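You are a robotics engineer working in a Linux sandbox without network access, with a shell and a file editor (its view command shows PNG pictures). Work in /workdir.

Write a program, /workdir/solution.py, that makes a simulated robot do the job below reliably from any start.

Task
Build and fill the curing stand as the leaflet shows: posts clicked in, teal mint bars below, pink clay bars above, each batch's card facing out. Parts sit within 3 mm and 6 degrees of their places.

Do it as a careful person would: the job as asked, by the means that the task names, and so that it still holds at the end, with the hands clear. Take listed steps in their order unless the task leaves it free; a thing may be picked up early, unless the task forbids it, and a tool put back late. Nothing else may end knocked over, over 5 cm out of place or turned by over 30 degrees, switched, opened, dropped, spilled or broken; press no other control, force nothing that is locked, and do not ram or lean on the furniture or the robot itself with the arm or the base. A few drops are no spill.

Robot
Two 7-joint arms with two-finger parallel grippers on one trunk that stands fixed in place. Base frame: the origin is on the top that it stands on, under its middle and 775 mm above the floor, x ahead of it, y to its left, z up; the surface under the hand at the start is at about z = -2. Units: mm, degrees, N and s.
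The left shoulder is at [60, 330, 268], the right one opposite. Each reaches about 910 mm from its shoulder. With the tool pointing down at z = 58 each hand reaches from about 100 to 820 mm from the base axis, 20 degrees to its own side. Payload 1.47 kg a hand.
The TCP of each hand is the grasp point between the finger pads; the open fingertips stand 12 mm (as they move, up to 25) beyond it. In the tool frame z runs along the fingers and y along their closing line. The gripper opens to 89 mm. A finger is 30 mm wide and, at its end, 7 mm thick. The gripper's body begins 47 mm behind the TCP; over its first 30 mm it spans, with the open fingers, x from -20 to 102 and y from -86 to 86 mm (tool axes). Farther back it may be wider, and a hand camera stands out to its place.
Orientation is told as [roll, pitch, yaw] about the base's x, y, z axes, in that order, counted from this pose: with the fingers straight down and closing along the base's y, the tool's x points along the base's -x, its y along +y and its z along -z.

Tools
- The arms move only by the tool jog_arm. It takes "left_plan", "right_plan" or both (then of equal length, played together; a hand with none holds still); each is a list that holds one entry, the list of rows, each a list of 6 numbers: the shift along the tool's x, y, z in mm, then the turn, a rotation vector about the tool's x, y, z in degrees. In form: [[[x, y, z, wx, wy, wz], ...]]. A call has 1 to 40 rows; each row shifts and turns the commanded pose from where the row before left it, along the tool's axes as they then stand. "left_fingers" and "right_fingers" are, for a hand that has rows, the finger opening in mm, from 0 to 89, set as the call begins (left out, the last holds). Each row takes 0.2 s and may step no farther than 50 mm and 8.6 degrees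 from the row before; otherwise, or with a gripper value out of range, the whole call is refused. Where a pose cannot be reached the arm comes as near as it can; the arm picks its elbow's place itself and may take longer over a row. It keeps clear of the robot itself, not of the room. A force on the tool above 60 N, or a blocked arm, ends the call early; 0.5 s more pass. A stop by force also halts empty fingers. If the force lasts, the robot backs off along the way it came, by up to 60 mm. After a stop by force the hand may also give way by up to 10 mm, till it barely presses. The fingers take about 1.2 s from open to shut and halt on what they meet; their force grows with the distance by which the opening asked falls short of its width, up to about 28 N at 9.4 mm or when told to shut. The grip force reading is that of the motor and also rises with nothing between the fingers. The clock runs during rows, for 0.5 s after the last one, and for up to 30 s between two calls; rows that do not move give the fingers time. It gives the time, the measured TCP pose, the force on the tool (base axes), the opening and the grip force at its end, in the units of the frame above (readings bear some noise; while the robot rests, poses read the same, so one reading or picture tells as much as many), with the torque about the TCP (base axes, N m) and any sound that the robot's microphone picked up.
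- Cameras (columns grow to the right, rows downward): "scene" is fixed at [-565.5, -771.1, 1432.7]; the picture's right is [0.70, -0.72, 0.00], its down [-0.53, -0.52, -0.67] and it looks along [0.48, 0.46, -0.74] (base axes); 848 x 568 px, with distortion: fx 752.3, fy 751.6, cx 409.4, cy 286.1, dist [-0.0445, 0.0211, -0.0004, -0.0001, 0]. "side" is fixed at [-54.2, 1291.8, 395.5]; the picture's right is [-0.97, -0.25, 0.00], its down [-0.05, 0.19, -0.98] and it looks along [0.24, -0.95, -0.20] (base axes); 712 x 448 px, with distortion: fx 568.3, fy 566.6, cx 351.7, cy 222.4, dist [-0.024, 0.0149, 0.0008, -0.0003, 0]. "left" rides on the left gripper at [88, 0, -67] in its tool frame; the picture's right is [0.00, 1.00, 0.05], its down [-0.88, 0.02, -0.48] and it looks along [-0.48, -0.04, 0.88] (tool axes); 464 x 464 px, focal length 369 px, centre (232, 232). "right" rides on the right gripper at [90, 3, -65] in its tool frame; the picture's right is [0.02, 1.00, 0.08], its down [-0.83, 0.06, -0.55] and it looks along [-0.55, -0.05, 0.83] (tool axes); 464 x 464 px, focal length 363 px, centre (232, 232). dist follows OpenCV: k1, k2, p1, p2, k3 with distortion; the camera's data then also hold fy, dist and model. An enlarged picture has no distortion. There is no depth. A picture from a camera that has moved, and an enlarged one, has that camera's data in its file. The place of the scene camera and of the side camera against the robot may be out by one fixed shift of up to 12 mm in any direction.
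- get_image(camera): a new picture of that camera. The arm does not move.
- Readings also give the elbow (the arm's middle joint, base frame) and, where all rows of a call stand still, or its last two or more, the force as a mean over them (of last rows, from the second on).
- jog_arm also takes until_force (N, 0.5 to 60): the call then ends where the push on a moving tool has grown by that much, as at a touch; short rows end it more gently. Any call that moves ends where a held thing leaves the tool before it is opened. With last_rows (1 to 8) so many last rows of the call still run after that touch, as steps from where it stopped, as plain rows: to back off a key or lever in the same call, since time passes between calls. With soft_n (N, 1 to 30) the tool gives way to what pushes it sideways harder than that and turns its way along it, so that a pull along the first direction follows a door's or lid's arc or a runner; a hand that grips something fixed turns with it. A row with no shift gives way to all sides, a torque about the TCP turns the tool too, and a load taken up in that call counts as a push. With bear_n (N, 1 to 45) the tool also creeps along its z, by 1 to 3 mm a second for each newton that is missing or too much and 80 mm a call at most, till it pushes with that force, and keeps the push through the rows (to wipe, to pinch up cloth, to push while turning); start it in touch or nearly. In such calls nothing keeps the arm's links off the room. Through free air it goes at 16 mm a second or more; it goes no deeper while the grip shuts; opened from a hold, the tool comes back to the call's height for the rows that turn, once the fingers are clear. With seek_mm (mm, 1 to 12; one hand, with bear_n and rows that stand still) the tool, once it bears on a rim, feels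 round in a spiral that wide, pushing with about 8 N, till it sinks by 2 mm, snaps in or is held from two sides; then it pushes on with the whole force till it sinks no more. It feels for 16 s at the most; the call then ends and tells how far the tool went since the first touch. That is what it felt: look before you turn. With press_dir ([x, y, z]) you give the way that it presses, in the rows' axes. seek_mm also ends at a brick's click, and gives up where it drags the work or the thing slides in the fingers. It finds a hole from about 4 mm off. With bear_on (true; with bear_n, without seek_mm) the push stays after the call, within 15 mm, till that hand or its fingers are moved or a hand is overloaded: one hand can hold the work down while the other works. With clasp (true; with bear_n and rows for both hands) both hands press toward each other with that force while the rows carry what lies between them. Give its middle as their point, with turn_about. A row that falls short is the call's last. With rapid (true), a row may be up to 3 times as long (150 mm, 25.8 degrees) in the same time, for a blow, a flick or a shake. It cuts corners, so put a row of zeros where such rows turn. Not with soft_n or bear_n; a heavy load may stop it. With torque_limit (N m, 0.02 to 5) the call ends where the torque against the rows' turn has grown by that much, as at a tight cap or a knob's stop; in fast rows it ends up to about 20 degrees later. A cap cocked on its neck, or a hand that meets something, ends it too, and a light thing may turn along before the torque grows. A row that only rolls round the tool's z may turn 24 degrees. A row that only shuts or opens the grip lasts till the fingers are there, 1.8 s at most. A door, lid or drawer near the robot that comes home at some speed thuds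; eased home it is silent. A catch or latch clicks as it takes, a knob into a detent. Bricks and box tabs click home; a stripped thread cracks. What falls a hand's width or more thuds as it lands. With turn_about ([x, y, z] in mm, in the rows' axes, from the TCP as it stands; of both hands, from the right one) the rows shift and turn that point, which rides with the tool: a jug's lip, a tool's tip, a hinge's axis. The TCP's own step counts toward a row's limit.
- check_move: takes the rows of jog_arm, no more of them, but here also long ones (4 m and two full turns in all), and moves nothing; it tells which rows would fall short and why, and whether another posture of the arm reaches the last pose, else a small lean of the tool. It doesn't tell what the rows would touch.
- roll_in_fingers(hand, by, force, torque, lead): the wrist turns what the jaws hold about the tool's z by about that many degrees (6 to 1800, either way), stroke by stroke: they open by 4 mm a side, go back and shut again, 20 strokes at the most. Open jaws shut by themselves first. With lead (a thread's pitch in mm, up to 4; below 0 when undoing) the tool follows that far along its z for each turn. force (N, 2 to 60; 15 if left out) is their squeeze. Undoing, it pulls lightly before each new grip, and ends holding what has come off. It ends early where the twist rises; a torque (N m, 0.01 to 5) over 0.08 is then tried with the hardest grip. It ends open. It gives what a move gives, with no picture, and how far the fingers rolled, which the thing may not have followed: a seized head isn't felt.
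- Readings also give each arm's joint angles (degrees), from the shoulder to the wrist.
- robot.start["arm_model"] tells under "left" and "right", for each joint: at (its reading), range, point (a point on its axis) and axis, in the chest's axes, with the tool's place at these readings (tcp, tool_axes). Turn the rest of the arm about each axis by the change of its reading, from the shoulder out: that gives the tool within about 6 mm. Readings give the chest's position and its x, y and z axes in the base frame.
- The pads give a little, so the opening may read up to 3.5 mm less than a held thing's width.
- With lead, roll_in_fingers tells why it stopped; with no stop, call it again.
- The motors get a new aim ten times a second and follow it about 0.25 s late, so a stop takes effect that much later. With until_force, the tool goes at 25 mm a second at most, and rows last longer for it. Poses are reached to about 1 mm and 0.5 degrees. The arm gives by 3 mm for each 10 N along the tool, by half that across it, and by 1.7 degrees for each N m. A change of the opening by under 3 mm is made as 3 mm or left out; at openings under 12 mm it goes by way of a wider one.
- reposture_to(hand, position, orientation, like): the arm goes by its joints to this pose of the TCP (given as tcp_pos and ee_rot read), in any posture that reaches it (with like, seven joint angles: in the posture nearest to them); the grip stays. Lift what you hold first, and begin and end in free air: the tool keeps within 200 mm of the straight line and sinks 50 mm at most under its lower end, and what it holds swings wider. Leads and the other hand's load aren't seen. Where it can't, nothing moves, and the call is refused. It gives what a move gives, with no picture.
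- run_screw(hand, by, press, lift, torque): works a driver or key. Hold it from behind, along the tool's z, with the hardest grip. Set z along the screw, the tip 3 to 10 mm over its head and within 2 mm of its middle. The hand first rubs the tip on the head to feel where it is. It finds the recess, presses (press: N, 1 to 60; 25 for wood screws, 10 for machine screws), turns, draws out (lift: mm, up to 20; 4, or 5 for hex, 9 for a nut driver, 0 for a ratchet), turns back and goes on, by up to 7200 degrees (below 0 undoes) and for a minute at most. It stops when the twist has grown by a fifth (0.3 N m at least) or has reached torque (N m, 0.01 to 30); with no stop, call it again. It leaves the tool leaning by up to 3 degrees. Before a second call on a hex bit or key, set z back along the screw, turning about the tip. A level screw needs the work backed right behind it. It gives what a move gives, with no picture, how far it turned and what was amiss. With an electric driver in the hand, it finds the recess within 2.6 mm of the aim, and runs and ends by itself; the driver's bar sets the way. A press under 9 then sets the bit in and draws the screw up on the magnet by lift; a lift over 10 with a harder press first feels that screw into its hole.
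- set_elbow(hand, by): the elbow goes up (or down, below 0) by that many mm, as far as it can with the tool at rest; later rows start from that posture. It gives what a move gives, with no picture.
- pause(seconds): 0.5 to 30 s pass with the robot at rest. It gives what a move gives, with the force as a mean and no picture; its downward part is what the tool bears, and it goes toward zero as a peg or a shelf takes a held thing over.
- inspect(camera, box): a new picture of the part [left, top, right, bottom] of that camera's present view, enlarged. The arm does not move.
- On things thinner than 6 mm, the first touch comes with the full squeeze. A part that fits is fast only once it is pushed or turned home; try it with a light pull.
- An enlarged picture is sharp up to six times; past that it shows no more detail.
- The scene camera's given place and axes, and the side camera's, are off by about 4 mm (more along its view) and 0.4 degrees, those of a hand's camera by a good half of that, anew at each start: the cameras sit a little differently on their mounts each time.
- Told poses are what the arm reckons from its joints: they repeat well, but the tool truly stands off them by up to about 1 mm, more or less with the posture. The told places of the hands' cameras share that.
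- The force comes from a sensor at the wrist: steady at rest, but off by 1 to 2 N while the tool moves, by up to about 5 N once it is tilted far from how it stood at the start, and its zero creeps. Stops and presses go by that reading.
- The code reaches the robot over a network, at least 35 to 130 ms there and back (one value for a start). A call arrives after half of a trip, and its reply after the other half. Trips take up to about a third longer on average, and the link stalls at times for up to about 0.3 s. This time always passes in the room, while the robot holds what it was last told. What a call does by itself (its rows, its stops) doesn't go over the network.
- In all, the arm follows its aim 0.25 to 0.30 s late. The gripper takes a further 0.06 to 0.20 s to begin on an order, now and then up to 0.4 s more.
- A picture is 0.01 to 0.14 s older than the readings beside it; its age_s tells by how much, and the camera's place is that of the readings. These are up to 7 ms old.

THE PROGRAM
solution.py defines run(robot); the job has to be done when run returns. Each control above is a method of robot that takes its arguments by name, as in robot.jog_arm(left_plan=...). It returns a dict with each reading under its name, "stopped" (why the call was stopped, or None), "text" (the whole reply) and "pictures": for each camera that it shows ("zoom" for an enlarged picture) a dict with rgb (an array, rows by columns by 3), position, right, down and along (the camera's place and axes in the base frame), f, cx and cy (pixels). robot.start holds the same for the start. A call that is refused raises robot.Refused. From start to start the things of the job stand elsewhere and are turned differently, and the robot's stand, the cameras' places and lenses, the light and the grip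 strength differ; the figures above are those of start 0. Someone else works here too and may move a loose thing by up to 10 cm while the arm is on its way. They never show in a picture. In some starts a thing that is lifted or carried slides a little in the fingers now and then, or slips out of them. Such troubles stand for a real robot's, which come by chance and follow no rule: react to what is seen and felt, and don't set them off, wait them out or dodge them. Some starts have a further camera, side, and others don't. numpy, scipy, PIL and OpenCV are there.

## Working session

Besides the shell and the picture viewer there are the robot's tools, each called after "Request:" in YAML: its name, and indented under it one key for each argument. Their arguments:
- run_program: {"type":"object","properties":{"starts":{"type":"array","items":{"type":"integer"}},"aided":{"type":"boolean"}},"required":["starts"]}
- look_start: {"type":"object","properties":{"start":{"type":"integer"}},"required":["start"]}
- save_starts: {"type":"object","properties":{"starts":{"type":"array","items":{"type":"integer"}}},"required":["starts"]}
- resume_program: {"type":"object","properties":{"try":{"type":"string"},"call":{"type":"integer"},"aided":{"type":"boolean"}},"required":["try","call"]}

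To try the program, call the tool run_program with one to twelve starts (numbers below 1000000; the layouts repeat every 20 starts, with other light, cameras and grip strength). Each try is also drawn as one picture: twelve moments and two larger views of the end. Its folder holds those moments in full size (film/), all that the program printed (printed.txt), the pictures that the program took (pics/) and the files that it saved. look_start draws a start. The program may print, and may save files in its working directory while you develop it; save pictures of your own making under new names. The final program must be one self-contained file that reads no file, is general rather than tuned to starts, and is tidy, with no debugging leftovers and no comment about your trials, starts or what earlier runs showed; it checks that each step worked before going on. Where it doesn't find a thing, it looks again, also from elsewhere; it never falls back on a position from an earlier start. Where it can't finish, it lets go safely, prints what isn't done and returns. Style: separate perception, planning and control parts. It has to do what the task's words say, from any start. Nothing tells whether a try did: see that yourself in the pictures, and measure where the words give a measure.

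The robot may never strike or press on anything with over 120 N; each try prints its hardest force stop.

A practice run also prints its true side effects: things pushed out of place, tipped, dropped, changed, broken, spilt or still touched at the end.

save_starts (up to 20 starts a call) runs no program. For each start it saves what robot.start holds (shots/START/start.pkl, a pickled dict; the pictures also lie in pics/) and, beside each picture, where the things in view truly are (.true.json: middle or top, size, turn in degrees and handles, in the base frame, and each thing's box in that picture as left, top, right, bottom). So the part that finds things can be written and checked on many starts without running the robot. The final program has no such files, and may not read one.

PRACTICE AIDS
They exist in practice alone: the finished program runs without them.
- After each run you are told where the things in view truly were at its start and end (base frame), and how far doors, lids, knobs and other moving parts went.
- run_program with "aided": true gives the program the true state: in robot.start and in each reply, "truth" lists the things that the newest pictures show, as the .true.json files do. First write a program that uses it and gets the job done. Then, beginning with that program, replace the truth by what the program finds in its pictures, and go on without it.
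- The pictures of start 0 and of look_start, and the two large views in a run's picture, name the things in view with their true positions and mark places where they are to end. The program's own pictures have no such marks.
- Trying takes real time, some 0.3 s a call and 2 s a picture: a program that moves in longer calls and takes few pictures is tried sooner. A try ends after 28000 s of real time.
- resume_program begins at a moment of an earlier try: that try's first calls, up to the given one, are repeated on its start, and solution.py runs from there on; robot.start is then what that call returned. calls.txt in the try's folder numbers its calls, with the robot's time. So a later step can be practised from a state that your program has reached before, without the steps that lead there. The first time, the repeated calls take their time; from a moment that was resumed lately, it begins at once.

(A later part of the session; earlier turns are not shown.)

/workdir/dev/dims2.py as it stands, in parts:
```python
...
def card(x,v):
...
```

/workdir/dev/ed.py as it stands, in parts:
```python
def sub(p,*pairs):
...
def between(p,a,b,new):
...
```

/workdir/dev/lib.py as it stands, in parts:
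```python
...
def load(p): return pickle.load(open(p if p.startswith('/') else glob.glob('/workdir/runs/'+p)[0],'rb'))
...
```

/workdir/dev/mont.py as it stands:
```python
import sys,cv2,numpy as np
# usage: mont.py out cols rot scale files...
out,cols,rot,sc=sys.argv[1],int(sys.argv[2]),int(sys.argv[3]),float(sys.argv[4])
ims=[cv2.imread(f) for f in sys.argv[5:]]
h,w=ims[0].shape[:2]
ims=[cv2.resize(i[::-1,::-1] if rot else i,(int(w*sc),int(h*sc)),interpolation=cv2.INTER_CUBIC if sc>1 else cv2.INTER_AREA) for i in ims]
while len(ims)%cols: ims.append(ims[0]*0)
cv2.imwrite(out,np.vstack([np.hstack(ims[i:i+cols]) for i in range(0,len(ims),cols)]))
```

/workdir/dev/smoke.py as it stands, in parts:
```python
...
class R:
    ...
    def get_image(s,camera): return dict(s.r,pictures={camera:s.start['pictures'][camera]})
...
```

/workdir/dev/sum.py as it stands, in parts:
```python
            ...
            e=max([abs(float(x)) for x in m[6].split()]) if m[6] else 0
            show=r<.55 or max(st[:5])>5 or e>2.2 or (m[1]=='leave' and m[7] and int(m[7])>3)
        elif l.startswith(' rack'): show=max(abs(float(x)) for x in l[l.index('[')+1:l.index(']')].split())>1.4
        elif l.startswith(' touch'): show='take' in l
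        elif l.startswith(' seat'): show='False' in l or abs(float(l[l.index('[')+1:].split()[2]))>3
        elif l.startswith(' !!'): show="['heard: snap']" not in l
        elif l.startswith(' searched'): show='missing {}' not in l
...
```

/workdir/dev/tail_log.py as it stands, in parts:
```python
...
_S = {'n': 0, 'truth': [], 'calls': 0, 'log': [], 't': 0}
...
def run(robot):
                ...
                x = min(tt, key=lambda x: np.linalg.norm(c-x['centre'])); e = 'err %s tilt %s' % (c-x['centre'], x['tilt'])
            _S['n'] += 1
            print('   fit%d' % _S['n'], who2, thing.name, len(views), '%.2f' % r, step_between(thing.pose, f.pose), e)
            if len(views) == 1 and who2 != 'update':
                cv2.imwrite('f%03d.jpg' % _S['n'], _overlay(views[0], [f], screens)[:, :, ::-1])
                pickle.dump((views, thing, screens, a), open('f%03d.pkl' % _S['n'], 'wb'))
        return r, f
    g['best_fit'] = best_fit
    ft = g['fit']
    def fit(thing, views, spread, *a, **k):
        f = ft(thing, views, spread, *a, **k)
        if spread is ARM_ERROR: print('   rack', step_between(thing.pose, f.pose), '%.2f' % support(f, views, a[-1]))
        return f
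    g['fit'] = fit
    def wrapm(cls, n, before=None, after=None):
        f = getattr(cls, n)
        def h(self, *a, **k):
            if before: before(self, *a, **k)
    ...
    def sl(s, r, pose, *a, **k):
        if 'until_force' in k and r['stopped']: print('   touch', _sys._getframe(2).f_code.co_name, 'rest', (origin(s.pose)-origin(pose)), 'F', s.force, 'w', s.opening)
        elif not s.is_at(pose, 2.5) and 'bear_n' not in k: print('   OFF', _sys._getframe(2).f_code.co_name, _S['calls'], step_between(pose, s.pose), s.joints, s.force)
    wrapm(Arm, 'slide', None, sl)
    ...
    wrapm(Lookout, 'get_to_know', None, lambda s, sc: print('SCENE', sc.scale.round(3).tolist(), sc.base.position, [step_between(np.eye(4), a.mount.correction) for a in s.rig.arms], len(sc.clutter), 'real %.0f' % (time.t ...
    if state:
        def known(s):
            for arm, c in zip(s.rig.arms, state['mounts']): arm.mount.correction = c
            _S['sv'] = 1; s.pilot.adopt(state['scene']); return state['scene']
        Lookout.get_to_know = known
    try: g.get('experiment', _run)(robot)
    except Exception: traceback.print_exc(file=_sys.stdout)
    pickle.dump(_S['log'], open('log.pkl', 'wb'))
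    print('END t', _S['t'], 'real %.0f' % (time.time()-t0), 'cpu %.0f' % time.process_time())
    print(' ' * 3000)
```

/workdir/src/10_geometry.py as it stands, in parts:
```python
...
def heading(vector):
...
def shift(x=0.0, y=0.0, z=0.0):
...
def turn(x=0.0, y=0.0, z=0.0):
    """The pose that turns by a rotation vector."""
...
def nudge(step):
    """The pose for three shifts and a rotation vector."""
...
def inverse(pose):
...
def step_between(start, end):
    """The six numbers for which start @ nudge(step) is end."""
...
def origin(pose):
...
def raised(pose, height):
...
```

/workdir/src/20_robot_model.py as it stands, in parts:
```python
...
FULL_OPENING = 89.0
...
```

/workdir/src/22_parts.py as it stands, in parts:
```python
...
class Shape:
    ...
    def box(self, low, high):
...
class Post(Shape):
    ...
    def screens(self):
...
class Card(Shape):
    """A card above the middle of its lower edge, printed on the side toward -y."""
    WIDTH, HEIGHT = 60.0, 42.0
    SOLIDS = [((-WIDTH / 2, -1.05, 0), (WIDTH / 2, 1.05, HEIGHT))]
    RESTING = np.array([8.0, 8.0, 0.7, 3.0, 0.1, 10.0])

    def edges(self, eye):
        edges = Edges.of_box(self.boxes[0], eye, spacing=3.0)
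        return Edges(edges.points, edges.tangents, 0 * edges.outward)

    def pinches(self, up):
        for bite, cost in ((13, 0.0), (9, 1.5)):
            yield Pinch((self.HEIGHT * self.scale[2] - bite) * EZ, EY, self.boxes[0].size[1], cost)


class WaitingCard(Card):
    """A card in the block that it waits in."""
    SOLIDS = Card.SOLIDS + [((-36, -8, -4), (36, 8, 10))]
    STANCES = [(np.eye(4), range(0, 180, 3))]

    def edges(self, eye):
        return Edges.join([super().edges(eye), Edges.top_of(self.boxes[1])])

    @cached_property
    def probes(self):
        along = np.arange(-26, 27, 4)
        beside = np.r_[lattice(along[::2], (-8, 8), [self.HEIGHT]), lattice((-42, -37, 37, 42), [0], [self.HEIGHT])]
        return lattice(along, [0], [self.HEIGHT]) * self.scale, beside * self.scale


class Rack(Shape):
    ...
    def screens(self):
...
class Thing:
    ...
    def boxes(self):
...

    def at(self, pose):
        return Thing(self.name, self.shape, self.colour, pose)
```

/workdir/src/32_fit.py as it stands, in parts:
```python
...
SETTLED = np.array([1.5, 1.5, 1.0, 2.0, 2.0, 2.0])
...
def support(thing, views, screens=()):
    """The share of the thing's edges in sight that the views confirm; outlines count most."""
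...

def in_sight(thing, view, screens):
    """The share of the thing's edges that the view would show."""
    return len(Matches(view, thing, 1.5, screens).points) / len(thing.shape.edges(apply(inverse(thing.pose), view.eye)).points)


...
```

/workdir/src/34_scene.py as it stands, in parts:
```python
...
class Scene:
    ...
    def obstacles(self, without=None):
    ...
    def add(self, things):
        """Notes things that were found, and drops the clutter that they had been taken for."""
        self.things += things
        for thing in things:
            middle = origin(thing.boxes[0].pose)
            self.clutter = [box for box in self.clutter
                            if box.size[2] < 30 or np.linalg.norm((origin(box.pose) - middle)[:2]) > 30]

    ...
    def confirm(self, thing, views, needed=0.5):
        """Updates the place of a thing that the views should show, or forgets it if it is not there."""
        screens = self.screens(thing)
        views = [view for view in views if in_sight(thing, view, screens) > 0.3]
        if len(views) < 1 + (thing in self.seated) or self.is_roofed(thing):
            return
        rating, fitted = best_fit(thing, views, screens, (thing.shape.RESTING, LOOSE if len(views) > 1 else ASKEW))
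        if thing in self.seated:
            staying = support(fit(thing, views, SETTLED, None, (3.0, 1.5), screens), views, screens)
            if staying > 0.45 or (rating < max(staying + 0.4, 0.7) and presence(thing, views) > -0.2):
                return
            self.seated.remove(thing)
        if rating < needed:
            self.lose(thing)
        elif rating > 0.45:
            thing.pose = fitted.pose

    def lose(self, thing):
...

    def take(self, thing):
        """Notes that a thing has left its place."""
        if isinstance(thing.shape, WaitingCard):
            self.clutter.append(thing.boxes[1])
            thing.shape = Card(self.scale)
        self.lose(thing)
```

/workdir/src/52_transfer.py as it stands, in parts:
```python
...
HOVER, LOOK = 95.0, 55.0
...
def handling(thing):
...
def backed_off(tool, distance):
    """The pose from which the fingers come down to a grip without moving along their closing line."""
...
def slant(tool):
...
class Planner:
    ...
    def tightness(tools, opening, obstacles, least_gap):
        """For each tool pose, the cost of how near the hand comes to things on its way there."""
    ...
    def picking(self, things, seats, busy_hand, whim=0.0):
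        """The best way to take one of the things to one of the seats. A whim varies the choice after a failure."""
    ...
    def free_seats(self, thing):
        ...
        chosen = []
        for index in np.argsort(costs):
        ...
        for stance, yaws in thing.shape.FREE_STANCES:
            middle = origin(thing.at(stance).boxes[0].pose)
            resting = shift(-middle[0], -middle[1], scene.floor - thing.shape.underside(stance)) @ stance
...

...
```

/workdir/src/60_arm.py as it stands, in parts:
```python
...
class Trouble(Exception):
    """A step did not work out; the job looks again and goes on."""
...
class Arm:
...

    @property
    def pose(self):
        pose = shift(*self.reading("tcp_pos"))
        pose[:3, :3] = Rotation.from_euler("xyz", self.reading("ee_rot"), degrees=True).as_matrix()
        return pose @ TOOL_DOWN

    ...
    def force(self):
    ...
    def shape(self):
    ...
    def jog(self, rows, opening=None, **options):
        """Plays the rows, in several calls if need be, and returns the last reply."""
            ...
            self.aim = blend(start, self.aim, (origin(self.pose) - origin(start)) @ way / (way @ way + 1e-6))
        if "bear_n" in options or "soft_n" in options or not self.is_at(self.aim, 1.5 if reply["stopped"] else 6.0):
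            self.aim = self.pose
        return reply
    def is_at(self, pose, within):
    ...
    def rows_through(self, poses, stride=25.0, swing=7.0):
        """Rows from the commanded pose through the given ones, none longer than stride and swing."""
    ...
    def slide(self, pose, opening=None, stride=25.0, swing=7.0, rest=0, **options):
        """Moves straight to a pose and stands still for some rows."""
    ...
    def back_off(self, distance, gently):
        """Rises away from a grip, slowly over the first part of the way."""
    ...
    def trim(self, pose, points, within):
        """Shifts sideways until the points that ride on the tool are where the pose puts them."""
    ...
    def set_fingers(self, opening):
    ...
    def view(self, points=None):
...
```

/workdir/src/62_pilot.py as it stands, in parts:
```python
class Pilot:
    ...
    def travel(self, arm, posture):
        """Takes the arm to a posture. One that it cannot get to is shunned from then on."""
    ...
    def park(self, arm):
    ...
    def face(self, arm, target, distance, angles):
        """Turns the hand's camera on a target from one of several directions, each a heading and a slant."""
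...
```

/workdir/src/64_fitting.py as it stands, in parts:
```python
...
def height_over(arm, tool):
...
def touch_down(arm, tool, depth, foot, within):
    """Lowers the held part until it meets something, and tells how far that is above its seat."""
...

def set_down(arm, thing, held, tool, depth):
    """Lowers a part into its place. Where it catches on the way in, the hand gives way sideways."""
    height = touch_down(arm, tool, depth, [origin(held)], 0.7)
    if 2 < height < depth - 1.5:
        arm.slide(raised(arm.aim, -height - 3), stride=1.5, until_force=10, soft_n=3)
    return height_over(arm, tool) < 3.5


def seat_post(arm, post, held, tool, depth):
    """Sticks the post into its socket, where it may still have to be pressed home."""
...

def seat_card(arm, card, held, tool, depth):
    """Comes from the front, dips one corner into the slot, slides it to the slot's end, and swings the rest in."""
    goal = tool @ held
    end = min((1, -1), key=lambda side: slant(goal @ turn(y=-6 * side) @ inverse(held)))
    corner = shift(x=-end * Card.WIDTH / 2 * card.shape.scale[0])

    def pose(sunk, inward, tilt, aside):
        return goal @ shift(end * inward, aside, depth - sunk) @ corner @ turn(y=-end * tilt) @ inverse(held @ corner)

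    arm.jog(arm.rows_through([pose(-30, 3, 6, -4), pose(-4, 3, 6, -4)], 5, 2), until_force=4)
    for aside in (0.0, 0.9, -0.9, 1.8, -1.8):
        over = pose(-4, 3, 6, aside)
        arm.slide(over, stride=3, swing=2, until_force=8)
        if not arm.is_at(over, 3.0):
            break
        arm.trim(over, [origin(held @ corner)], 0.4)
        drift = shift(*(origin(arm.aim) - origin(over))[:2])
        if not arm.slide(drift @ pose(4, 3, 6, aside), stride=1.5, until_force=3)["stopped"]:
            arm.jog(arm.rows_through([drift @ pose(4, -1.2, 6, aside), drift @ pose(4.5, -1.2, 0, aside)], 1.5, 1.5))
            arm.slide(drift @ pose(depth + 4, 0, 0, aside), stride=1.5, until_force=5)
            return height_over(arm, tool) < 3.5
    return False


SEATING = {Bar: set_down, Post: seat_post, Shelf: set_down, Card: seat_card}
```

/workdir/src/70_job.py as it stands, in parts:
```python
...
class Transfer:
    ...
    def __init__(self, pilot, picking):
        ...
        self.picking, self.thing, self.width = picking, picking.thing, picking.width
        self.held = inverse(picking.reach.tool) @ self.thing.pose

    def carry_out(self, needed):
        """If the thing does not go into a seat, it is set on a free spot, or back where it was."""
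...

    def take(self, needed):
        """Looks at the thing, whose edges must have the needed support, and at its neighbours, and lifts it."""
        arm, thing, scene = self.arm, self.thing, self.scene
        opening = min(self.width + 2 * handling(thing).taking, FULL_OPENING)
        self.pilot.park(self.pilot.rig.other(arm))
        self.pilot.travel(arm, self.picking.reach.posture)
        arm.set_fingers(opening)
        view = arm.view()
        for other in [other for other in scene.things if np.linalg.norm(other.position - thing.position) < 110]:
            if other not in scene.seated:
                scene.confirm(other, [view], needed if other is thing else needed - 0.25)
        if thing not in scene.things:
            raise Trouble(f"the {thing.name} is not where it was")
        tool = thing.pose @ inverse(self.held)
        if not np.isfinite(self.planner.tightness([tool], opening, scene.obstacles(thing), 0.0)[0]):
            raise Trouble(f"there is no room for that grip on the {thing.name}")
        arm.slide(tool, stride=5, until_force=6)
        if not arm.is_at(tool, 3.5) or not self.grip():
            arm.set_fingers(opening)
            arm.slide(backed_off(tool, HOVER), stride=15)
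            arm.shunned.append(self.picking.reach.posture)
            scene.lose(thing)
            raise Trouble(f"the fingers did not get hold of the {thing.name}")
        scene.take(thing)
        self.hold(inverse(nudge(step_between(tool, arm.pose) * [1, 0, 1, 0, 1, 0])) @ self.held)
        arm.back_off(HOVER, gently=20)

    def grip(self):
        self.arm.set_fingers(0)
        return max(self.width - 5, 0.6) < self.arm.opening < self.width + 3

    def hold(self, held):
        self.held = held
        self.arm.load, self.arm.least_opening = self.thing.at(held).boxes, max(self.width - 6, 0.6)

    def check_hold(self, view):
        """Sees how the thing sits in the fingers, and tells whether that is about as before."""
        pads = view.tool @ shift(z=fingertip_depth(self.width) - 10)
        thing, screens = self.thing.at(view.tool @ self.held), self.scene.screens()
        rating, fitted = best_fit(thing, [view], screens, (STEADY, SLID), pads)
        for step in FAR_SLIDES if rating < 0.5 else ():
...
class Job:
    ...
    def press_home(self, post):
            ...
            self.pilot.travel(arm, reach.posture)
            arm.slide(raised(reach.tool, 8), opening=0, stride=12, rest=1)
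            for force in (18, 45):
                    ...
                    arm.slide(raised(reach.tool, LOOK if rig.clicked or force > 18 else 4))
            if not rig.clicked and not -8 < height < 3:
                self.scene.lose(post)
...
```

View /workdir/v/a.png

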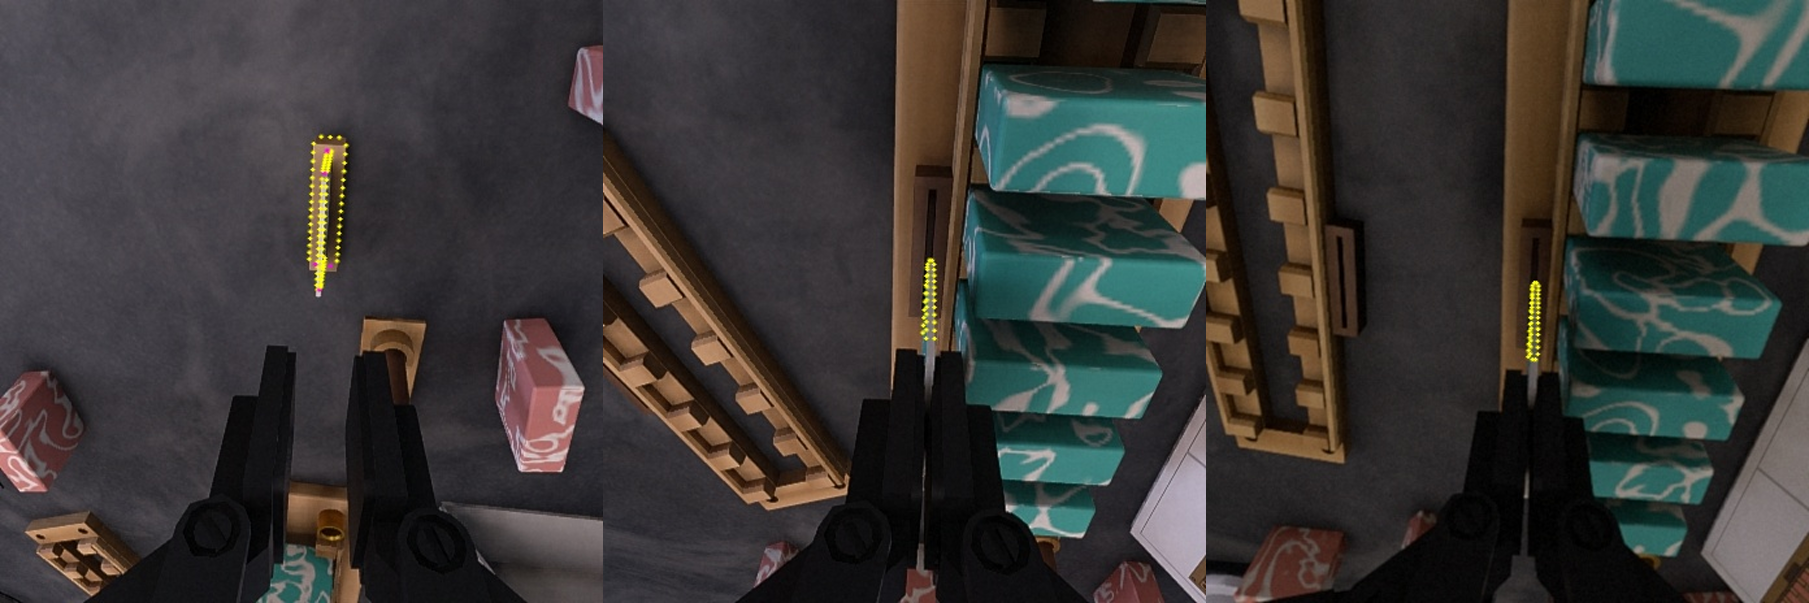

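```bash
cd /workdir && for s in 2 3 6 10 11 12; do echo -n "$s: "; grep -c "!!.*snap" runs/018_start$s/printed.txt; done; python3 dev/showlog.py 018_start6 713 729 16 | cut -c1-190;  grep -A3 -B3 "OFF press_home" runs/018_start12/printed.txt | cut -c1-130 | head -9; grep -A9 "TAKE upper" runs/018_start3/printed.txt | cut -c1-150;  python3 dev/showlog.py 018_start3 319 327 16 | cut -c1-190; grep -h "touch press_home" runs/018*/printed.txt | cut -c20-90 | head -30; python3 dev/mont.py v/a.png 3 0 1.2 runs/018_start3/f053.jpg runs/018_start3/f054.jpg runs/018_start3/f055.jpg
```

```text
2: 4
3: 4
6: 4
10: 4
11: 4
12: 4
713 rep r 1 [0 0 0 0 0 0] {} -> [407.3 -69.8 199.6] [   0.     0.4 -175.7] F [ 0.3  0.2 -0.2] w 14.4 
714 jog r 4 [-0.3 -0.  40.  -0.  -0.  -0. ] {} -> [407.3 -69.8 159.9] [   0.     0.4 -175.6] F [ 0.3  0.1 -0.1] w 14.4 
715 get_image
716 jog r 8 [-1.  -0.1 35.8 -0.  -0.7 -0.1] {'until_force': 5} -> [405.7 -70.1 123.7] [  -0.1   -0.2 -175.6] F [0.3 0.3 0.3] w 14.4 
717 jog r 17 [ 0.1 -0.  25.3  0.   0.   0. ] {'until_force': 4} -> [406.  -70.5 115.9] [   0.    -0.2 -175.6] F [0.1 0.  0.3] w 14.4 stopped in row 8
718 jog r 3 [0. 0. 0. 0. 0. 0.] {'bear_n': 8, 'seek_mm': 4, 'press_dir': [0.0034906514152237317, -2.710505431213761e-20, 0.9999939076577902]} -> [407.6 -70.1 104.9] [   0.1   -0.6 -175.6] F 
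719 jog r 2 [0. 0. 0. 0. 0. 0.] {'right_fingers': 22.49666843782512} -> [407.5 -70.1 104.9] [   0.    -0.5 -175.5] F [0.3 0.1 0. ] w 23.2 
720 jog r 9 [ -1.  -0. -95.   0.   0.   0.] {} -> [406.3 -71.1 196.8] [  -0.1   -0.3 -175.5] F [-0.3  0.3  0.3] w 23.2 
721 get_image
722 rep l 1 [0 0 0 0 0 0] {} -> [-43.2 716.8 380.2] [  0.1   0.1 -75.3] F [ 0.1  0.4 -0.8] w 0.0 
723 rep r 1 [0 0 0 0 0 0] {} -> [406.7 -70.1 206. ] [   0.     0.1 -175.5] F [0.1 0.2 0.2] w 23.2 
724 jog r 5 [ 0. -0. 47. -0. -0. -0.] {'right_fingers': 0.0} -> [406.7 -70.5 159.2] [   0.1    0.1 -175.5] F [0.1 0.4 0.3] w 0.0 
725 jog r 19 [-0.  0. 28.  0.  0.  0.] {'until_force': 18} -> [411.4 -67.2 153.4] [  -0.5    1.1 -175.5] F [0.1 0.2 1.9] w 0.0 stopped in row 1
726 jog r 1 [-4.8  2.8 -1.7 -0.5 -1.1  0. ] {} -> [406.5 -70.7 153.8] [  -0.1    0.  -175.6] F [ 0.   0.2 -0.2] w 0.0 
727 jog r 17 [-0.  0. 24.  0.  0.  0.] {'until_force': 45} -> [409.6 -68.5 151.7] [   0.     0.6 -175.7] F [-11.2  -8.1  38.3] w 0.0 
728 jog r 3 [ -2.6   1.7 -54.3   0.   -0.6  -0.2] {} -> [403.7 -72.6 184.4] [   0.1   -0.4 -175.6] F [0.  0.1 0. ] w 0.0 
729 rep l 1 [0 0 0 0 0 0] {} -> [-43.  716.9 380.2] [  0.1   0.1 -75.3] F [ 0.3  0.6 -0.8] w 0.0 
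   fit33 leave post 1 0.76 [ 0.2 -1.1  0.7  0.1 -0.1 -2.8] 
   touch press_home rest [ 5.  -2.8 21.2] F [ 0.6 -0.4  1.9] w 0.0
   !! jog_arm 278 None ['heard: snap']
   OFF press_home 278 [  3.2   1.3 -19.7  -0.1   0.7   0.1] [ 31.   10.2   1.5 118.   -0.6  51.1  21.4] [-8.1  5.5 32. ]
   OFF press_home 279 [-2.7 -1.1 21.2  0.3 -0.7  0.1] [ 30.8   7.5   1.7 115.2  -0.3  58.1  21.2] [ 0.9 -0.4 -0.5]
TAKE post right [ 460. -314.   98.] w15 slant 0 cost 0.7 call 279 t 447.2 real 459
   fit34 take post 1 0.75 [ -0.8  -0.8  -1.5  -0.    0.3 -11.5] 
   fit35 take post 1 0.77 [-0.   0.1  0.1  0.  -0.  -2.2] 
--
TAKE upper shelf left [ 188. -230.  -10.] w23 slant 0 cost 3.8 call 310 t 523.6 real 504
   fit53 take upper shelf 1 0.90 [ 0.5  0.1  0.6  0.   0.1 -0.1] err [-0.6 -0.1  0. ] tilt 0
   fit54 put upper shelf 1 0.65 [ 0.2  0.2  0.9 -0.5 -0.2  0.1] err [-6.6 69.9  1.4] tilt 0
   rack [0.1 0.3 0.  0.  0.  0. ] 0.89
   seat True [ 0.4 -0.6  4.2 -0.3  0.4 -0.1] F [-0.3  0.4  0.4]
   fit55 leave upper shelf 1 0.32 [-4.5  2.4 -3.3 -0.1 -0.2 -1.6] err [-4.8 72.6 -6.3] tilt 14
   fit56 update mint bar 4 0.38 [ 0.2 -1.5 -0.  -0.1 -0.1 -2.2] 
   fit57 update mint bar 4 0.43 [-1.  -0.1  0.4  0.1  0.   0.4] 
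   fit58 update mint bar 4 0.45 [ 0.1  0.3  0.7  0.1  0.1 -0.2] 
   fit59 update mint bar 4 0.81 [ 0.8 -0.8 -0.2  0.  -0.   0.3] 
--
TAKE upper shelf right [ 479. -247.  106.] w23 slant 0 cost 1.6 call 344 t 583.5 real 558
   fit68 take upper shelf 1 0.79 [-0.4 -0.3 -0.2  0.1 -0.1  0. ] err [-0.4  0.  -0.6] tilt 14
   fit69 put upper shelf 1 0.86 [-0.   0.   0.2  0.2  0.1 -0. ] err [-1.4 -0.3 -0.9] tilt 0
   rack [ 0.2 -1.  -0.  -0.  -0.  -0. ] 0.88
   touch touch_down rest [ 0.5 -0.5  6. ] F [-0.2  1.3 -1.3] w 22.8
   seat True [-0.3  0.4 -1.1  0.   0.1  0.2] F [-0.2  1.3 -1.3]
   fit70 leave upper shelf 1 0.74 [ 0.8 -1.1  0.6  0.  -0.  -0.1] err [-0.8 -0.2 -0.4] tilt 0
TAKE clay bar right [ 331. -636.   18.] w67 slant 0 cost 0.1 call 358 t 613.3 real 583
   fit71 take clay bar 1 0.93 [-1.2  0.1 -0.5  0.  -0.1 -0.6] err [-1.5  0.  -0.1] tilt 0
   fit72 put clay bar 1 0.86 [ 0.1 -0.   0.1  0.1  1.4  0. ] err [ 0.2 -1.  -0.3] tilt 0
319 jog l 2 [0. 0. 0. 0. 0. 0.] {'left_fingers': 0.0} -> [ 215.7 -225.2   19.4] [  0.1   0.1 100. ] F [ 0.4 -0.1  0.4] w 22.8 
320 jog l 7 [ -0.1   0.  -95.    0.    0.    0. ] {} -> [ 216.1 -224.9  113.7] [ 0.  -0.2 99.9] F [ 0.  -0.1 -2.1] w 22.8 
321 rep l 1 [0 0 0 0 0 0] {} -> [ 499.8 -173.   226.4] [ 0.   0.  95.6] F [ 0.2 -0.3 -2.2] w 22.8 
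322 jog l 4 [-0. -0. 40. -0. -0. -0.] {} -> [ 500.1 -172.7  185.8] [ 0.   0.  95.6] F [ 0.1 -0.2 -2.3] w 22.8 
323 get_image
324 jog l 7 [ 0.   0.2 31.   0.5 -0.2  0.1] {'until_force': 5} -> [ 500.  -173.2  154.7] [-0.1 -0.3 95.1] F [-0.1 -0.1 -2. ] w 22.8 
325 jog l 20 [ 0.1  0.2 29.7  0.   0.   0. ] {'until_force': 4} -> [ 500.8 -173.6  126.5] [-0.2  0.2 95.4] F [-0.3  0.4  0.4] w 22.8 
326 jog l 2 [0. 0. 0. 0. 0. 0.] {'left_fingers': 28.864274960072365} -> [ 500.5 -172.8  125.3] [-0.5 -0.1 95.4] F [ 0.  -0.1 -0.1] w 28.4 
327 jog l 8 [ -0.3   0.  -95.    0.    0.    0. ] {} -> [ 499.8 -173.2  221.1] [-0.5  0.  95.4] F [ 0.  -0.2 -0.3] w 28.4 
 rest [ 1.3 -0.8 19.9] F [-0.7  0.4  0.6] w 0.0
 rest [ 0.9 -0.5 20.4] F [-0.5  0.2  0.3] w 0.0
 rest [ 0.3  0.5 20.1] F [-1.2 -0.3  1.4] w 0.0
 rest [ 4.7 -0.4 19.9] F [ 0.6 -0.1  0. ] w 0.0
 rest [ 3.6  0.  20.1] F [-0.9  0.2  2.1] w 0.0
 rest [ 1.1 -0.6 21.2] F [0.4 0.2 0.4] w 0.0
 rest [ 3.8  3.2 20.7] F [-0.9  1.1  0. ] w 0.0
 rest [ 3.1 -2.2 20.5] F [ 0.9 -0.3  1.1] w 0.0
 rest [ 5.  -2.8 21.2] F [ 0.6 -0.4  1.9] w 0.0
 rest [ 5.1  1.7 21.5] F [ 0.5 -0.3  3.2] w 0.0
 rest [ 4.4  1.2 21. ] F [0.  0.  2.7] w 0.0
 rest [ 4.2 -1.3 19.2] F [0.  0.2 0.6] w 0.0
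 rest [ 4.  -1.2 19.9] F [-0.2  0.4  1.1] w 0.0
 rest [ 3.5  1.4 21.2] F [-1.   0.2  0.7] w 0.0
 rest [ 2.7  1.  20.3] F [-2.  -0.5  1.6] w 0.0
 rest [ 1.5 -0.1 20.5] F [-1.1  0.5  2.2] w 0.0
 rest [ 3.3  1.7 21. ] F [-0.2  0.6  0.5] w 0.0
 rest [ 1.5 -0.2 20.4] F [-0.4  0.8  1.7] w 0.0
 rest [ 1.  -0.6 21.7] F [ 0.2 -0.1  0.8] w 0.0
 rest [ 5.3 -1.7 20.8] F [ 0.2  0.3 -0.8] w 0.0
 rest [ 3.2 -4.3 21.5] F [ 0.2  0.4 -0.8] w 0.0
 rest [ 4.6  3.2 22.4] F [0.1 0.2 1.9] w 0.0
 rest [ 2.4  4.7 22.2] F [-0.3 -0.7  1.8] w 0.0
```

View /workdir/v/a.png

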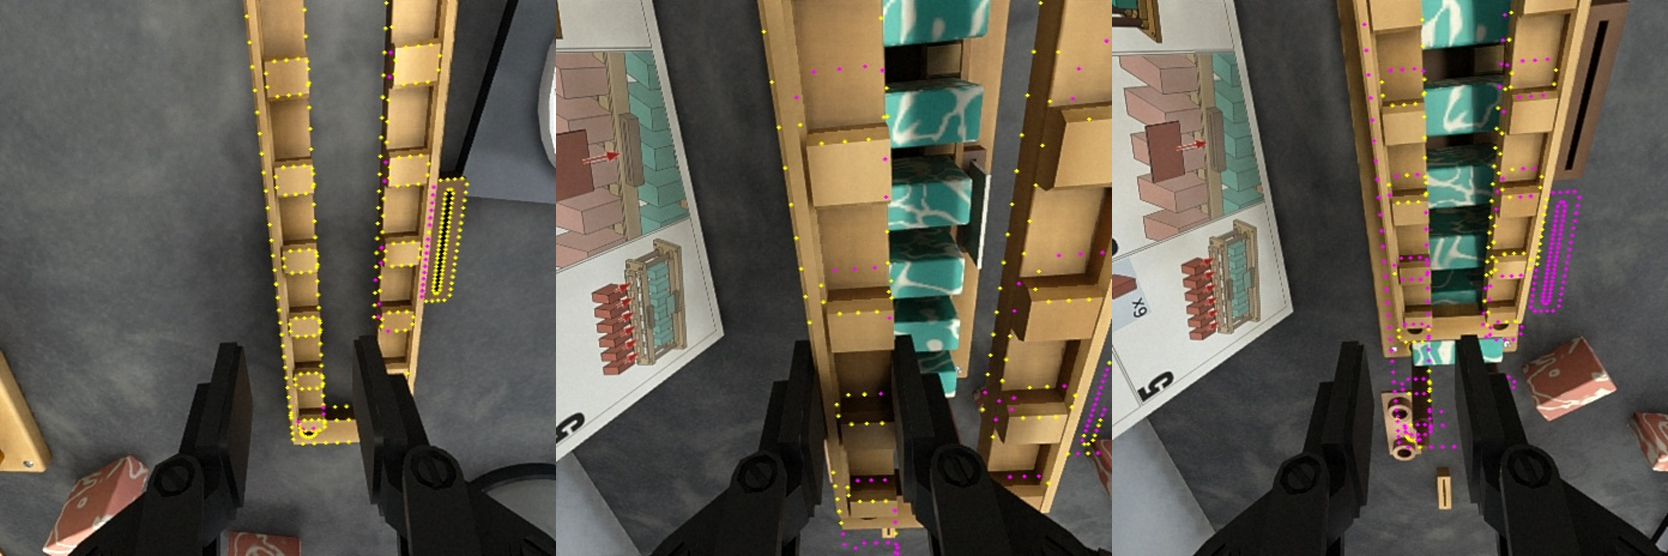

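```bash
cd /workdir && cat > /tmp/a.py <<'E'
import pickle
L=pickle.load(open('runs/018_start3/log.pkl','rb'))
for c,n,k,r in L:
    if 314<=c<=324: print(c,n,r.get('time'),r.get('left_tcp_pos'),r.get('left_force'),r.get('left_wrist_torque'),r.get('left_width'),[(t['centre'],t['yaw']) for t in r.get('truth') or [] if 'upper' in t['name']])
L=pickle.load(open('runs/018_start6/log.pkl','rb'))
for c,n,k,r in L:
    if c in(718,727): print(r['text'][-400:])
E
python3 /tmp/a.py
```

```text
314 reposture_to 533.5 [436.3, 115.3, 328.8] [0.0, 0.2, 0.0] [-0.05, 0.0, 0.0] 0.0 [([181.0, -232.0, 1.0], -80.0)]
315 reposture_to 536.0 [216.3, -224.9, 113.9] [0.1, 0.0, -0.1] [-0.01, 0.02, 0.01] 0.0 [([181.0, -232.0, 1.0], -80.0)]
316 jog_arm 538.4 [215.4, -225.1, 113.9] [0.0, 0.0, 0.1] [-0.01, 0.01, 0.0] 34.8 [([181.0, -232.0, 1.0], -80.0)]
317 get_image None None None None None [([181.0, -232.0, 1.0], -80.0)]
318 jog_arm 542.9 [215.4, -225.3, 19.3] [0.0, -0.1, -0.1] [0.01, -0.01, 0.01] 34.8 [([195.0, -301.0, 1.0], -80.0)]
319 jog_arm 544.4 [215.7, -225.2, 19.4] [0.4, -0.1, 0.4] [0.02, 0.0, 0.07] 22.8 [([193.0, -302.0, 1.0], -80.0)]
320 jog_arm 546.4 [216.1, -224.9, 113.7] [0.0, -0.1, -2.1] [0.17, -0.05, 0.0] 22.8 [([193.0, -301.0, 95.0], -80.0)]
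321 reposture_to 548.1 [499.8, -173.0, 226.4] [0.2, -0.3, -2.2] [0.19, -0.02, -0.01] 22.8 [([471.0, -248.0, 208.0], -84.0)]
322 jog_arm 549.5 [500.1, -172.7, 185.8] [0.1, -0.2, -2.3] [0.16, -0.04, 0.0] 22.8 [([471.0, -247.0, 167.0], -84.0)]
323 get_image None None None None None [([471.0, -247.0, 167.0], -84.0)]
324 jog_arm 551.8 [500.0, -173.2, 154.7] [-0.1, -0.1, -2.0] [0.16, -0.06, 0.01] 22.8 [([470.0, -247.0, 136.0], -85.0)]
_torque: [-0.17, 0.26, -0.03]
right_width: 14.4
right_grip_force: 28.4
right_joint angles: [32.6, 4.3, 4.1, 134.0, -0.1, 42.3, 32.3]
right_elbow: [120.0, -287.2, 556.1]
right joints allow a turn about the tool's z of: [140.0, -210.0]
the right tool went since the first touch: [0.8, 0.0, -1.0]
chest position: [-0.2, -0.0, 268.0]
chest axes: [[1.0, 0.0, 0.0001], [0.0, 1.0, 0.0], [-0.0001, 0.0, 1.0]]
ght_force: [-11.2, -8.1, 38.3]
right_wrist_torque: [-0.39, 0.23, -0.06]
right_width: 0.0
right_grip_force: 21.9
right_joint angles: [31.7, -0.8, 5.2, 131.5, -0.3, 48.9, 32.8]
right_elbow: [98.0, -301.0, 562.1]
right joints allow a turn about the tool's z of: [140.0, -200.0]
chest position: [-0.3, -0.0, 268.0]
chest axes: [[1.0, 0.0, 0.0006], [0.0, 1.0, -0.0001], [-0.0006, 0.0001, 1.0]]
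heard: snap
```

```bash
cd /workdir && cat > /tmp/e.py <<'E'
exec(open('dev/ed.py').read())
sub('22_parts.py','''    RESTING = np.array([8.0, 8.0, 0.7, 3.0, 0.1, 10.0])
''','''    RESTING = np.array([1.0, 0.5, 0.7, 4.0, 0.3, 0.4])
''','''((-36, -8, -4), (36, 8, 10))]
''','''((-36, -8, -4), (36, 8, 10))]
    RESTING = np.array([8.0, 8.0, 0.7, 3.0, 0.1, 10.0])
''')
sub('60_arm.py','''        if "bear_n" in options or "soft_n" in options or not self.is_at(self.aim, 1.5 if reply["stopped"] else 6.0):
''','''        give = 1.5 if reply["stopped"] else 6.0 + np.linalg.norm(self.force)
        if "bear_n" in options or "soft_n" in options or not self.is_at(self.aim, give):
''')
between('64_fitting.py','def set_down','def seat_post','''def set_down(arm, thing, held, tool, depth):
    """Lowers a part into its place. Where it catches on the way in, it is pressed lightly."""
    if 2 < touch_down(arm, tool, depth, [origin(held)], 0.7) < depth - 1.5:
        press(arm, 8, lambda: height_over(arm, tool) < 1.5)
    return abs(height_over(arm, tool)) < 3.5


''')
sub('64_fitting.py','def set_down','''def press(arm, force, done):
    """Presses straight down, harder and harder, until done or at that force, and lets up again."""
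    start = arm.aim
    for _ in range(16):
        if done() or arm.force[2] > force:
            break
        astray = np.clip(origin(arm.pose) - origin(start) - 0.3 * arm.force, -3, 3)
        arm.slide(shift(-astray[0], -astray[1], -3) @ arm.aim, stride=2.5)
    arm.slide(raised(start, height_over(arm, start)), stride=6)


def set_down''')
between('64_fitting.py','def seat_card','SEATING =','''def seat_card(arm, card, held, tool, depth):
    """Dips one corner into the slot, slides it to the slot's end, and swings the rest in.

    Meanwhile the card leans forward, which keeps the rear finger off the bars. It ends upright at the slot's front.
    """
    goal = tool @ held
    end = min((1, -1), key=lambda side: slant(goal @ turn(y=-6 * side) @ inverse(held)))
    corner = shift(x=-end * Card.WIDTH / 2 * card.shape.scale[0])

    def pose(sunk, inward, tilt, back, lean=3.5):
        foot = goal @ shift(end * inward, back, depth - sunk) @ turn(x=lean)
        return foot @ corner @ turn(y=-end * tilt) @ inverse(held @ corner)

    arm.jog(arm.rows_through([pose(-30, 4, 6, -3), pose(-4, 4, 6, -3)], 5, 2), until_force=4)
    for back in (0.0, 0.9, -0.9, 1.8, -1.8):
        over = pose(-4, 4, 6, back)
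        arm.slide(over, stride=3, swing=2, until_force=8)
        if not arm.is_at(over, 3.0):
            break
        arm.trim(over, [origin(held @ corner)], 0.4)
        drift = shift(*(origin(arm.aim) - origin(over))[:2])
        if not arm.slide(drift @ pose(4, 4, 6, back), stride=1.5, until_force=3)["stopped"]:
            arm.jog(arm.rows_through([drift @ pose(4, -1.2, 6, back), drift @ pose(4.5, -1.2, 0, back)], 1.5, 1.5))
            arm.slide(drift @ pose(depth + 4, 0, 0, back), stride=1.5, until_force=5)
            height = height_over(arm, tool)
            if height < 2.5:
                arm.slide(drift @ pose(depth - height - 0.3, 0, 0, back - 0.9, lean=0), stride=1.5, swing=1)
            return height < 2.5
    return False


''')
between('70_job.py','    def take(self','    def grip(self','''    def take(self, needed):
        """Grips the thing and lifts it. Its edges must have the needed support in the pictures."""
        arm, thing = self.arm, self.thing
        self.pilot.park(self.pilot.rig.other(arm))
        views = self.side_views()
        self.pilot.travel(arm, self.picking.reach.posture)
        arm.set_fingers(self.opening)
        tool, rating = self.approach(views, needed)
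        if not self.is_between_fingers(tool, rating - 0.12):
            arm.slide(backed_off(tool, HOVER), stride=15)
            tool, _ = self.approach([], max(needed, rating - 0.15))
        if not arm.is_at(tool, 3.5) or not self.grip():
            arm.set_fingers(self.opening)
            arm.slide(backed_off(tool, HOVER), stride=15)
            arm.shunned.append(self.picking.reach.posture)
            self.scene.lose(thing)
            raise Trouble(f"the fingers did not get hold of the {thing.name}")
        self.scene.take(thing)
        self.hold(inverse(nudge(step_between(tool, arm.pose) * [1, 0, 1, 0, 1, 0])) @ self.held)
        arm.back_off(HOVER, gently=20)

    def side_views(self):
        """A card is looked at from the side as well, since the hand that grips it sees it edge on."""
        thing, facing = self.thing, heading(self.thing.pose[:3, 1])
        angles = [(facing + turned, 35) for turned in (0, 180, 40, -40, 140, -140)]
        looking = isinstance(thing.shape, Card) and self.pilot.face(self.arm, thing.middle, 270, angles)
        return [self.arm.view()] if looking else []

    def approach(self, views, needed):
        """Looks at the thing and its neighbours and lowers the open fingers. Gives the grip and the edges' support."""
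        thing, scene, views = self.thing, self.scene, views + [self.arm.view()]
        for other in [other for other in scene.things if np.linalg.norm(other.position - thing.position) < 110]:
            if other not in scene.seated:
                scene.confirm(other, views, needed if other is thing else 0.35)
        if thing not in scene.things:
            raise Trouble(f"the {thing.name} is not where it was")
        tool = thing.pose @ inverse(self.held)
        if not np.isfinite(self.planner.tightness([tool], self.opening, scene.obstacles(thing), 0.0)[0]):
            raise Trouble(f"there is no room for that grip on the {thing.name}")
        self.arm.slide(tool, stride=5, until_force=6)
        return tool, support(thing, views, scene.screens(thing))

    def is_between_fingers(self, tool, needed):
        return self.arm.is_at(tool, 3.5) and staying(self.thing, [self.arm.view()], self.scene.screens(self.thing)) > needed

''')
sub('70_job.py','''        self.held = inverse(picking.reach.tool) @ self.thing.pose
''','''        self.held = inverse(picking.reach.tool) @ self.thing.pose
        self.opening = min(self.width + 2 * handling(self.thing).taking, FULL_OPENING)
''')
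between('70_job.py','            arm.slide(raised(reach.tool, 8), opening=0','            if not rig.clicked and not','''            arm.slide(raised(reach.tool, 12), opening=0, stride=12, rest=1)
            arm.slide(raised(reach.tool, -10), stride=2, until_force=5)
            press(arm, 47, lambda: rig.clicked or height_over(arm, reach.tool) < -8)
            height = height_over(arm, reach.tool)
            arm.slide(raised(reach.tool, LOOK))
''')
sub('22_parts.py','''    def at(self, pose):''','''    @property
    def middle(self):
        return origin(self.boxes[0].pose)

    def at(self, pose):''')
sub('34_scene.py','''            middle = origin(thing.boxes[0].pose)
''','','(origin(box.pose) - middle)','(origin(box.pose) - thing.middle)',
'''            staying = support(fit(thing, views, SETTLED, None, (3.0, 1.5), screens), views, screens)
            if staying > 0.45 or (rating < max(staying + 0.4, 0.7)''','''            in_place = staying(thing, views, screens)
            if in_place > 0.45 or (rating < max(in_place + 0.4, 0.7)''')
sub('52_transfer.py','origin(thing.at(stance).boxes[0].pose)','thing.at(stance).middle')
sub('32_fit.py','def in_sight','''def staying(thing, views, screens):
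    """The support for the thing being still at its place."""
    return support(fit(thing, views, SETTLED, None, (3.0, 1.5), screens), views, screens)


def in_sight''')
s=open('dev/tail_log.py').read()
s=s.replace("    ft = g['fit']\n","""    sty = g['staying']
    def staying(thing, views, screens):
        r = sty(thing, views, screens); f = _sys._getframe(1)
        if f.f_code.co_name == 'is_between_fingers': print('   close', thing.name, '%.2f' % r, 'needed %.2f' % f.f_locals['needed'], 'LOW' * int(r <= f.f_locals['needed']))
        return r
    g['staying'] = staying
    prs = g['press']
    def press(arm, force, done):
        n = len(_S['log']); prs(arm, force, done)
        F = np.array([r[arm.hand + '_force'] for _, _, _, r in _S['log'][n:]])
        print('   press', len(F), 'Fz %.0f side %.0f' % (F[:, 2].max(), np.linalg.norm(F[:, :2], axis=1).max()), done())
    g['press'] = press
    ft = g['fit']
""")
s=s.replace("and 'bear_n' not in k:","and 'bear_n' not in k and _sys._getframe(2).f_code.co_name != 'press':")
s=s.replace("    pickle.dump(_S['log']","""    if _S['truth']:
        tt = {}
        for _, n, _, r in _S['log'][-40:]:
            for x in (r.get('truth') or [] if not isinstance(r, str) else []): tt[x['name']] = x
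        for x in robot.get_image(camera='scene').get('truth') or []: tt[x['name']] = x
        print('TILTS', [(k, x['tilt']) for k, x in tt.items()])
    pickle.dump(_S['log']""")
open('dev/tail_log.py','w').write(s)
s=open('dev/sum.py').read()
s=s.replace("        elif l.startswith(' rack')","""        elif l.startswith(' close'): show='LOW' in l
        elif l.startswith(' seek'): show=False
        elif l.startswith(' press'): show='True' not in l or int(l.split()[5])>7
        elif l.startswith(' rack')""").replace("""show="['heard: snap']" not in l""","""show="['heard: snap']" not in l and 'it sank' not in l""").replace("show=r<.55 or","show=m[1]!='update' and (r<.55 or").replace("int(m[7])>3)","177>int(m[7])>3))").replace(">1.4",">1.8")
open('dev/sum.py','w').write(s)
E
python3 /tmp/e.py; ls runs/018_start4/state* | head -9; ./mk.sh tail_log.py runs/018_start4/state0190.pkl
```

```text
runs/018_start4/state0094.pkl
runs/018_start4/state0110.pkl
runs/018_start4/state0126.pkl
runs/018_start4/state0143.pkl
runs/018_start4/state0158.pkl
runs/018_start4/state0173.pkl
runs/018_start4/state0190.pkl
runs/018_start4/state0371.pkl
runs/018_start4/state0546.pkl
```

Request:
resume_program:
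  try: "018_start4"
  call: 190
  aided: true

```text
start 4: the program ran to its end; ended at 883 s after 310 calls; force stops 0; side effects: none; picture: runs/019_start4/film.png
truly, at the start (base frame, mm): upper shelf middle [220.0, 89.0, 9.0], turned -71.0 degrees; mint soap bar middle [302.0, 381.0, 25.0], turned -36.0 degrees; mint soap bar middle [323.0, 490.0, 25.0], turned 91.0 degrees; mint soap bar middle [379.0, 428.0, 25.0], turned 2.0 degrees; mint soap bar middle [441.0, -45.0, 25.0], turned 83.0 degrees; mint soap bar middle [399.0, -335.0, 25.0], turned -58.0 degrees; mint soap bar middle [105.0, -189.0, 25.0], turned -7.0 degrees; mint card middle [439.0, 529.0, 23.0], turned -94.0 degrees; clay soap bar middle [569.0, 582.0, 25.0], turned -87.0 degrees; clay soap bar middle [237.0, 379.0, 25.0], turned -174.0 degrees; clay soap bar middle [243.0, -146.0, 25.0], turned -151.0 degrees; clay soap bar middle [507.0, -163.0, 25.0], turned 167.0 degrees; clay soap bar middle [325.0, -119.0, 25.0], turned 75.0 degrees; clay soap bar middle [547.0, 431.0, 25.0], turned 5.0 degrees; clay card middle [380.0, -226.0, 23.0], turned -94.0 degrees; shelf post middle [469.0, 382.0, 61.0], turned -94.0 degrees
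truly, at the end (base frame, mm): upper shelf middle [393.0, 152.0, 120.0], turned -94.0 degrees; mint soap bar middle [400.0, 133.0, 51.0], turned -94.0 degrees; mint soap bar middle [408.0, 247.0, 51.0], turned 86.0 degrees; mint soap bar middle [403.0, 171.0, 51.0], turned 86.0 degrees; mint soap bar middle [396.0, 95.0, 51.0], turned -95.0 degrees; mint soap bar middle [392.0, 58.0, 51.0], turned -94.0 degrees; mint soap bar middle [404.0, 209.0, 51.0], turned 86.0 degrees; mint card middle [356.0, 156.0, 37.0], turned -94.0 degrees; clay soap bar middle [404.0, 208.0, 149.0], turned -94.0 degrees; clay soap bar middle [402.0, 171.0, 149.0], turned 85.0 degrees; clay soap bar middle [396.0, 95.0, 149.0], turned 86.0 degrees; clay soap bar middle [400.0, 132.0, 149.0], turned -94.0 degrees; clay soap bar middle [392.0, 56.0, 149.0], turned -94.0 degrees; clay soap bar middle [407.0, 246.0, 149.0], turned 86.0 degrees; clay card middle [356.0, 156.0, 134.0], turned -94.0 degrees; shelf post middle [364.0, 25.0, 70.0], turned 108.0 degrees
```

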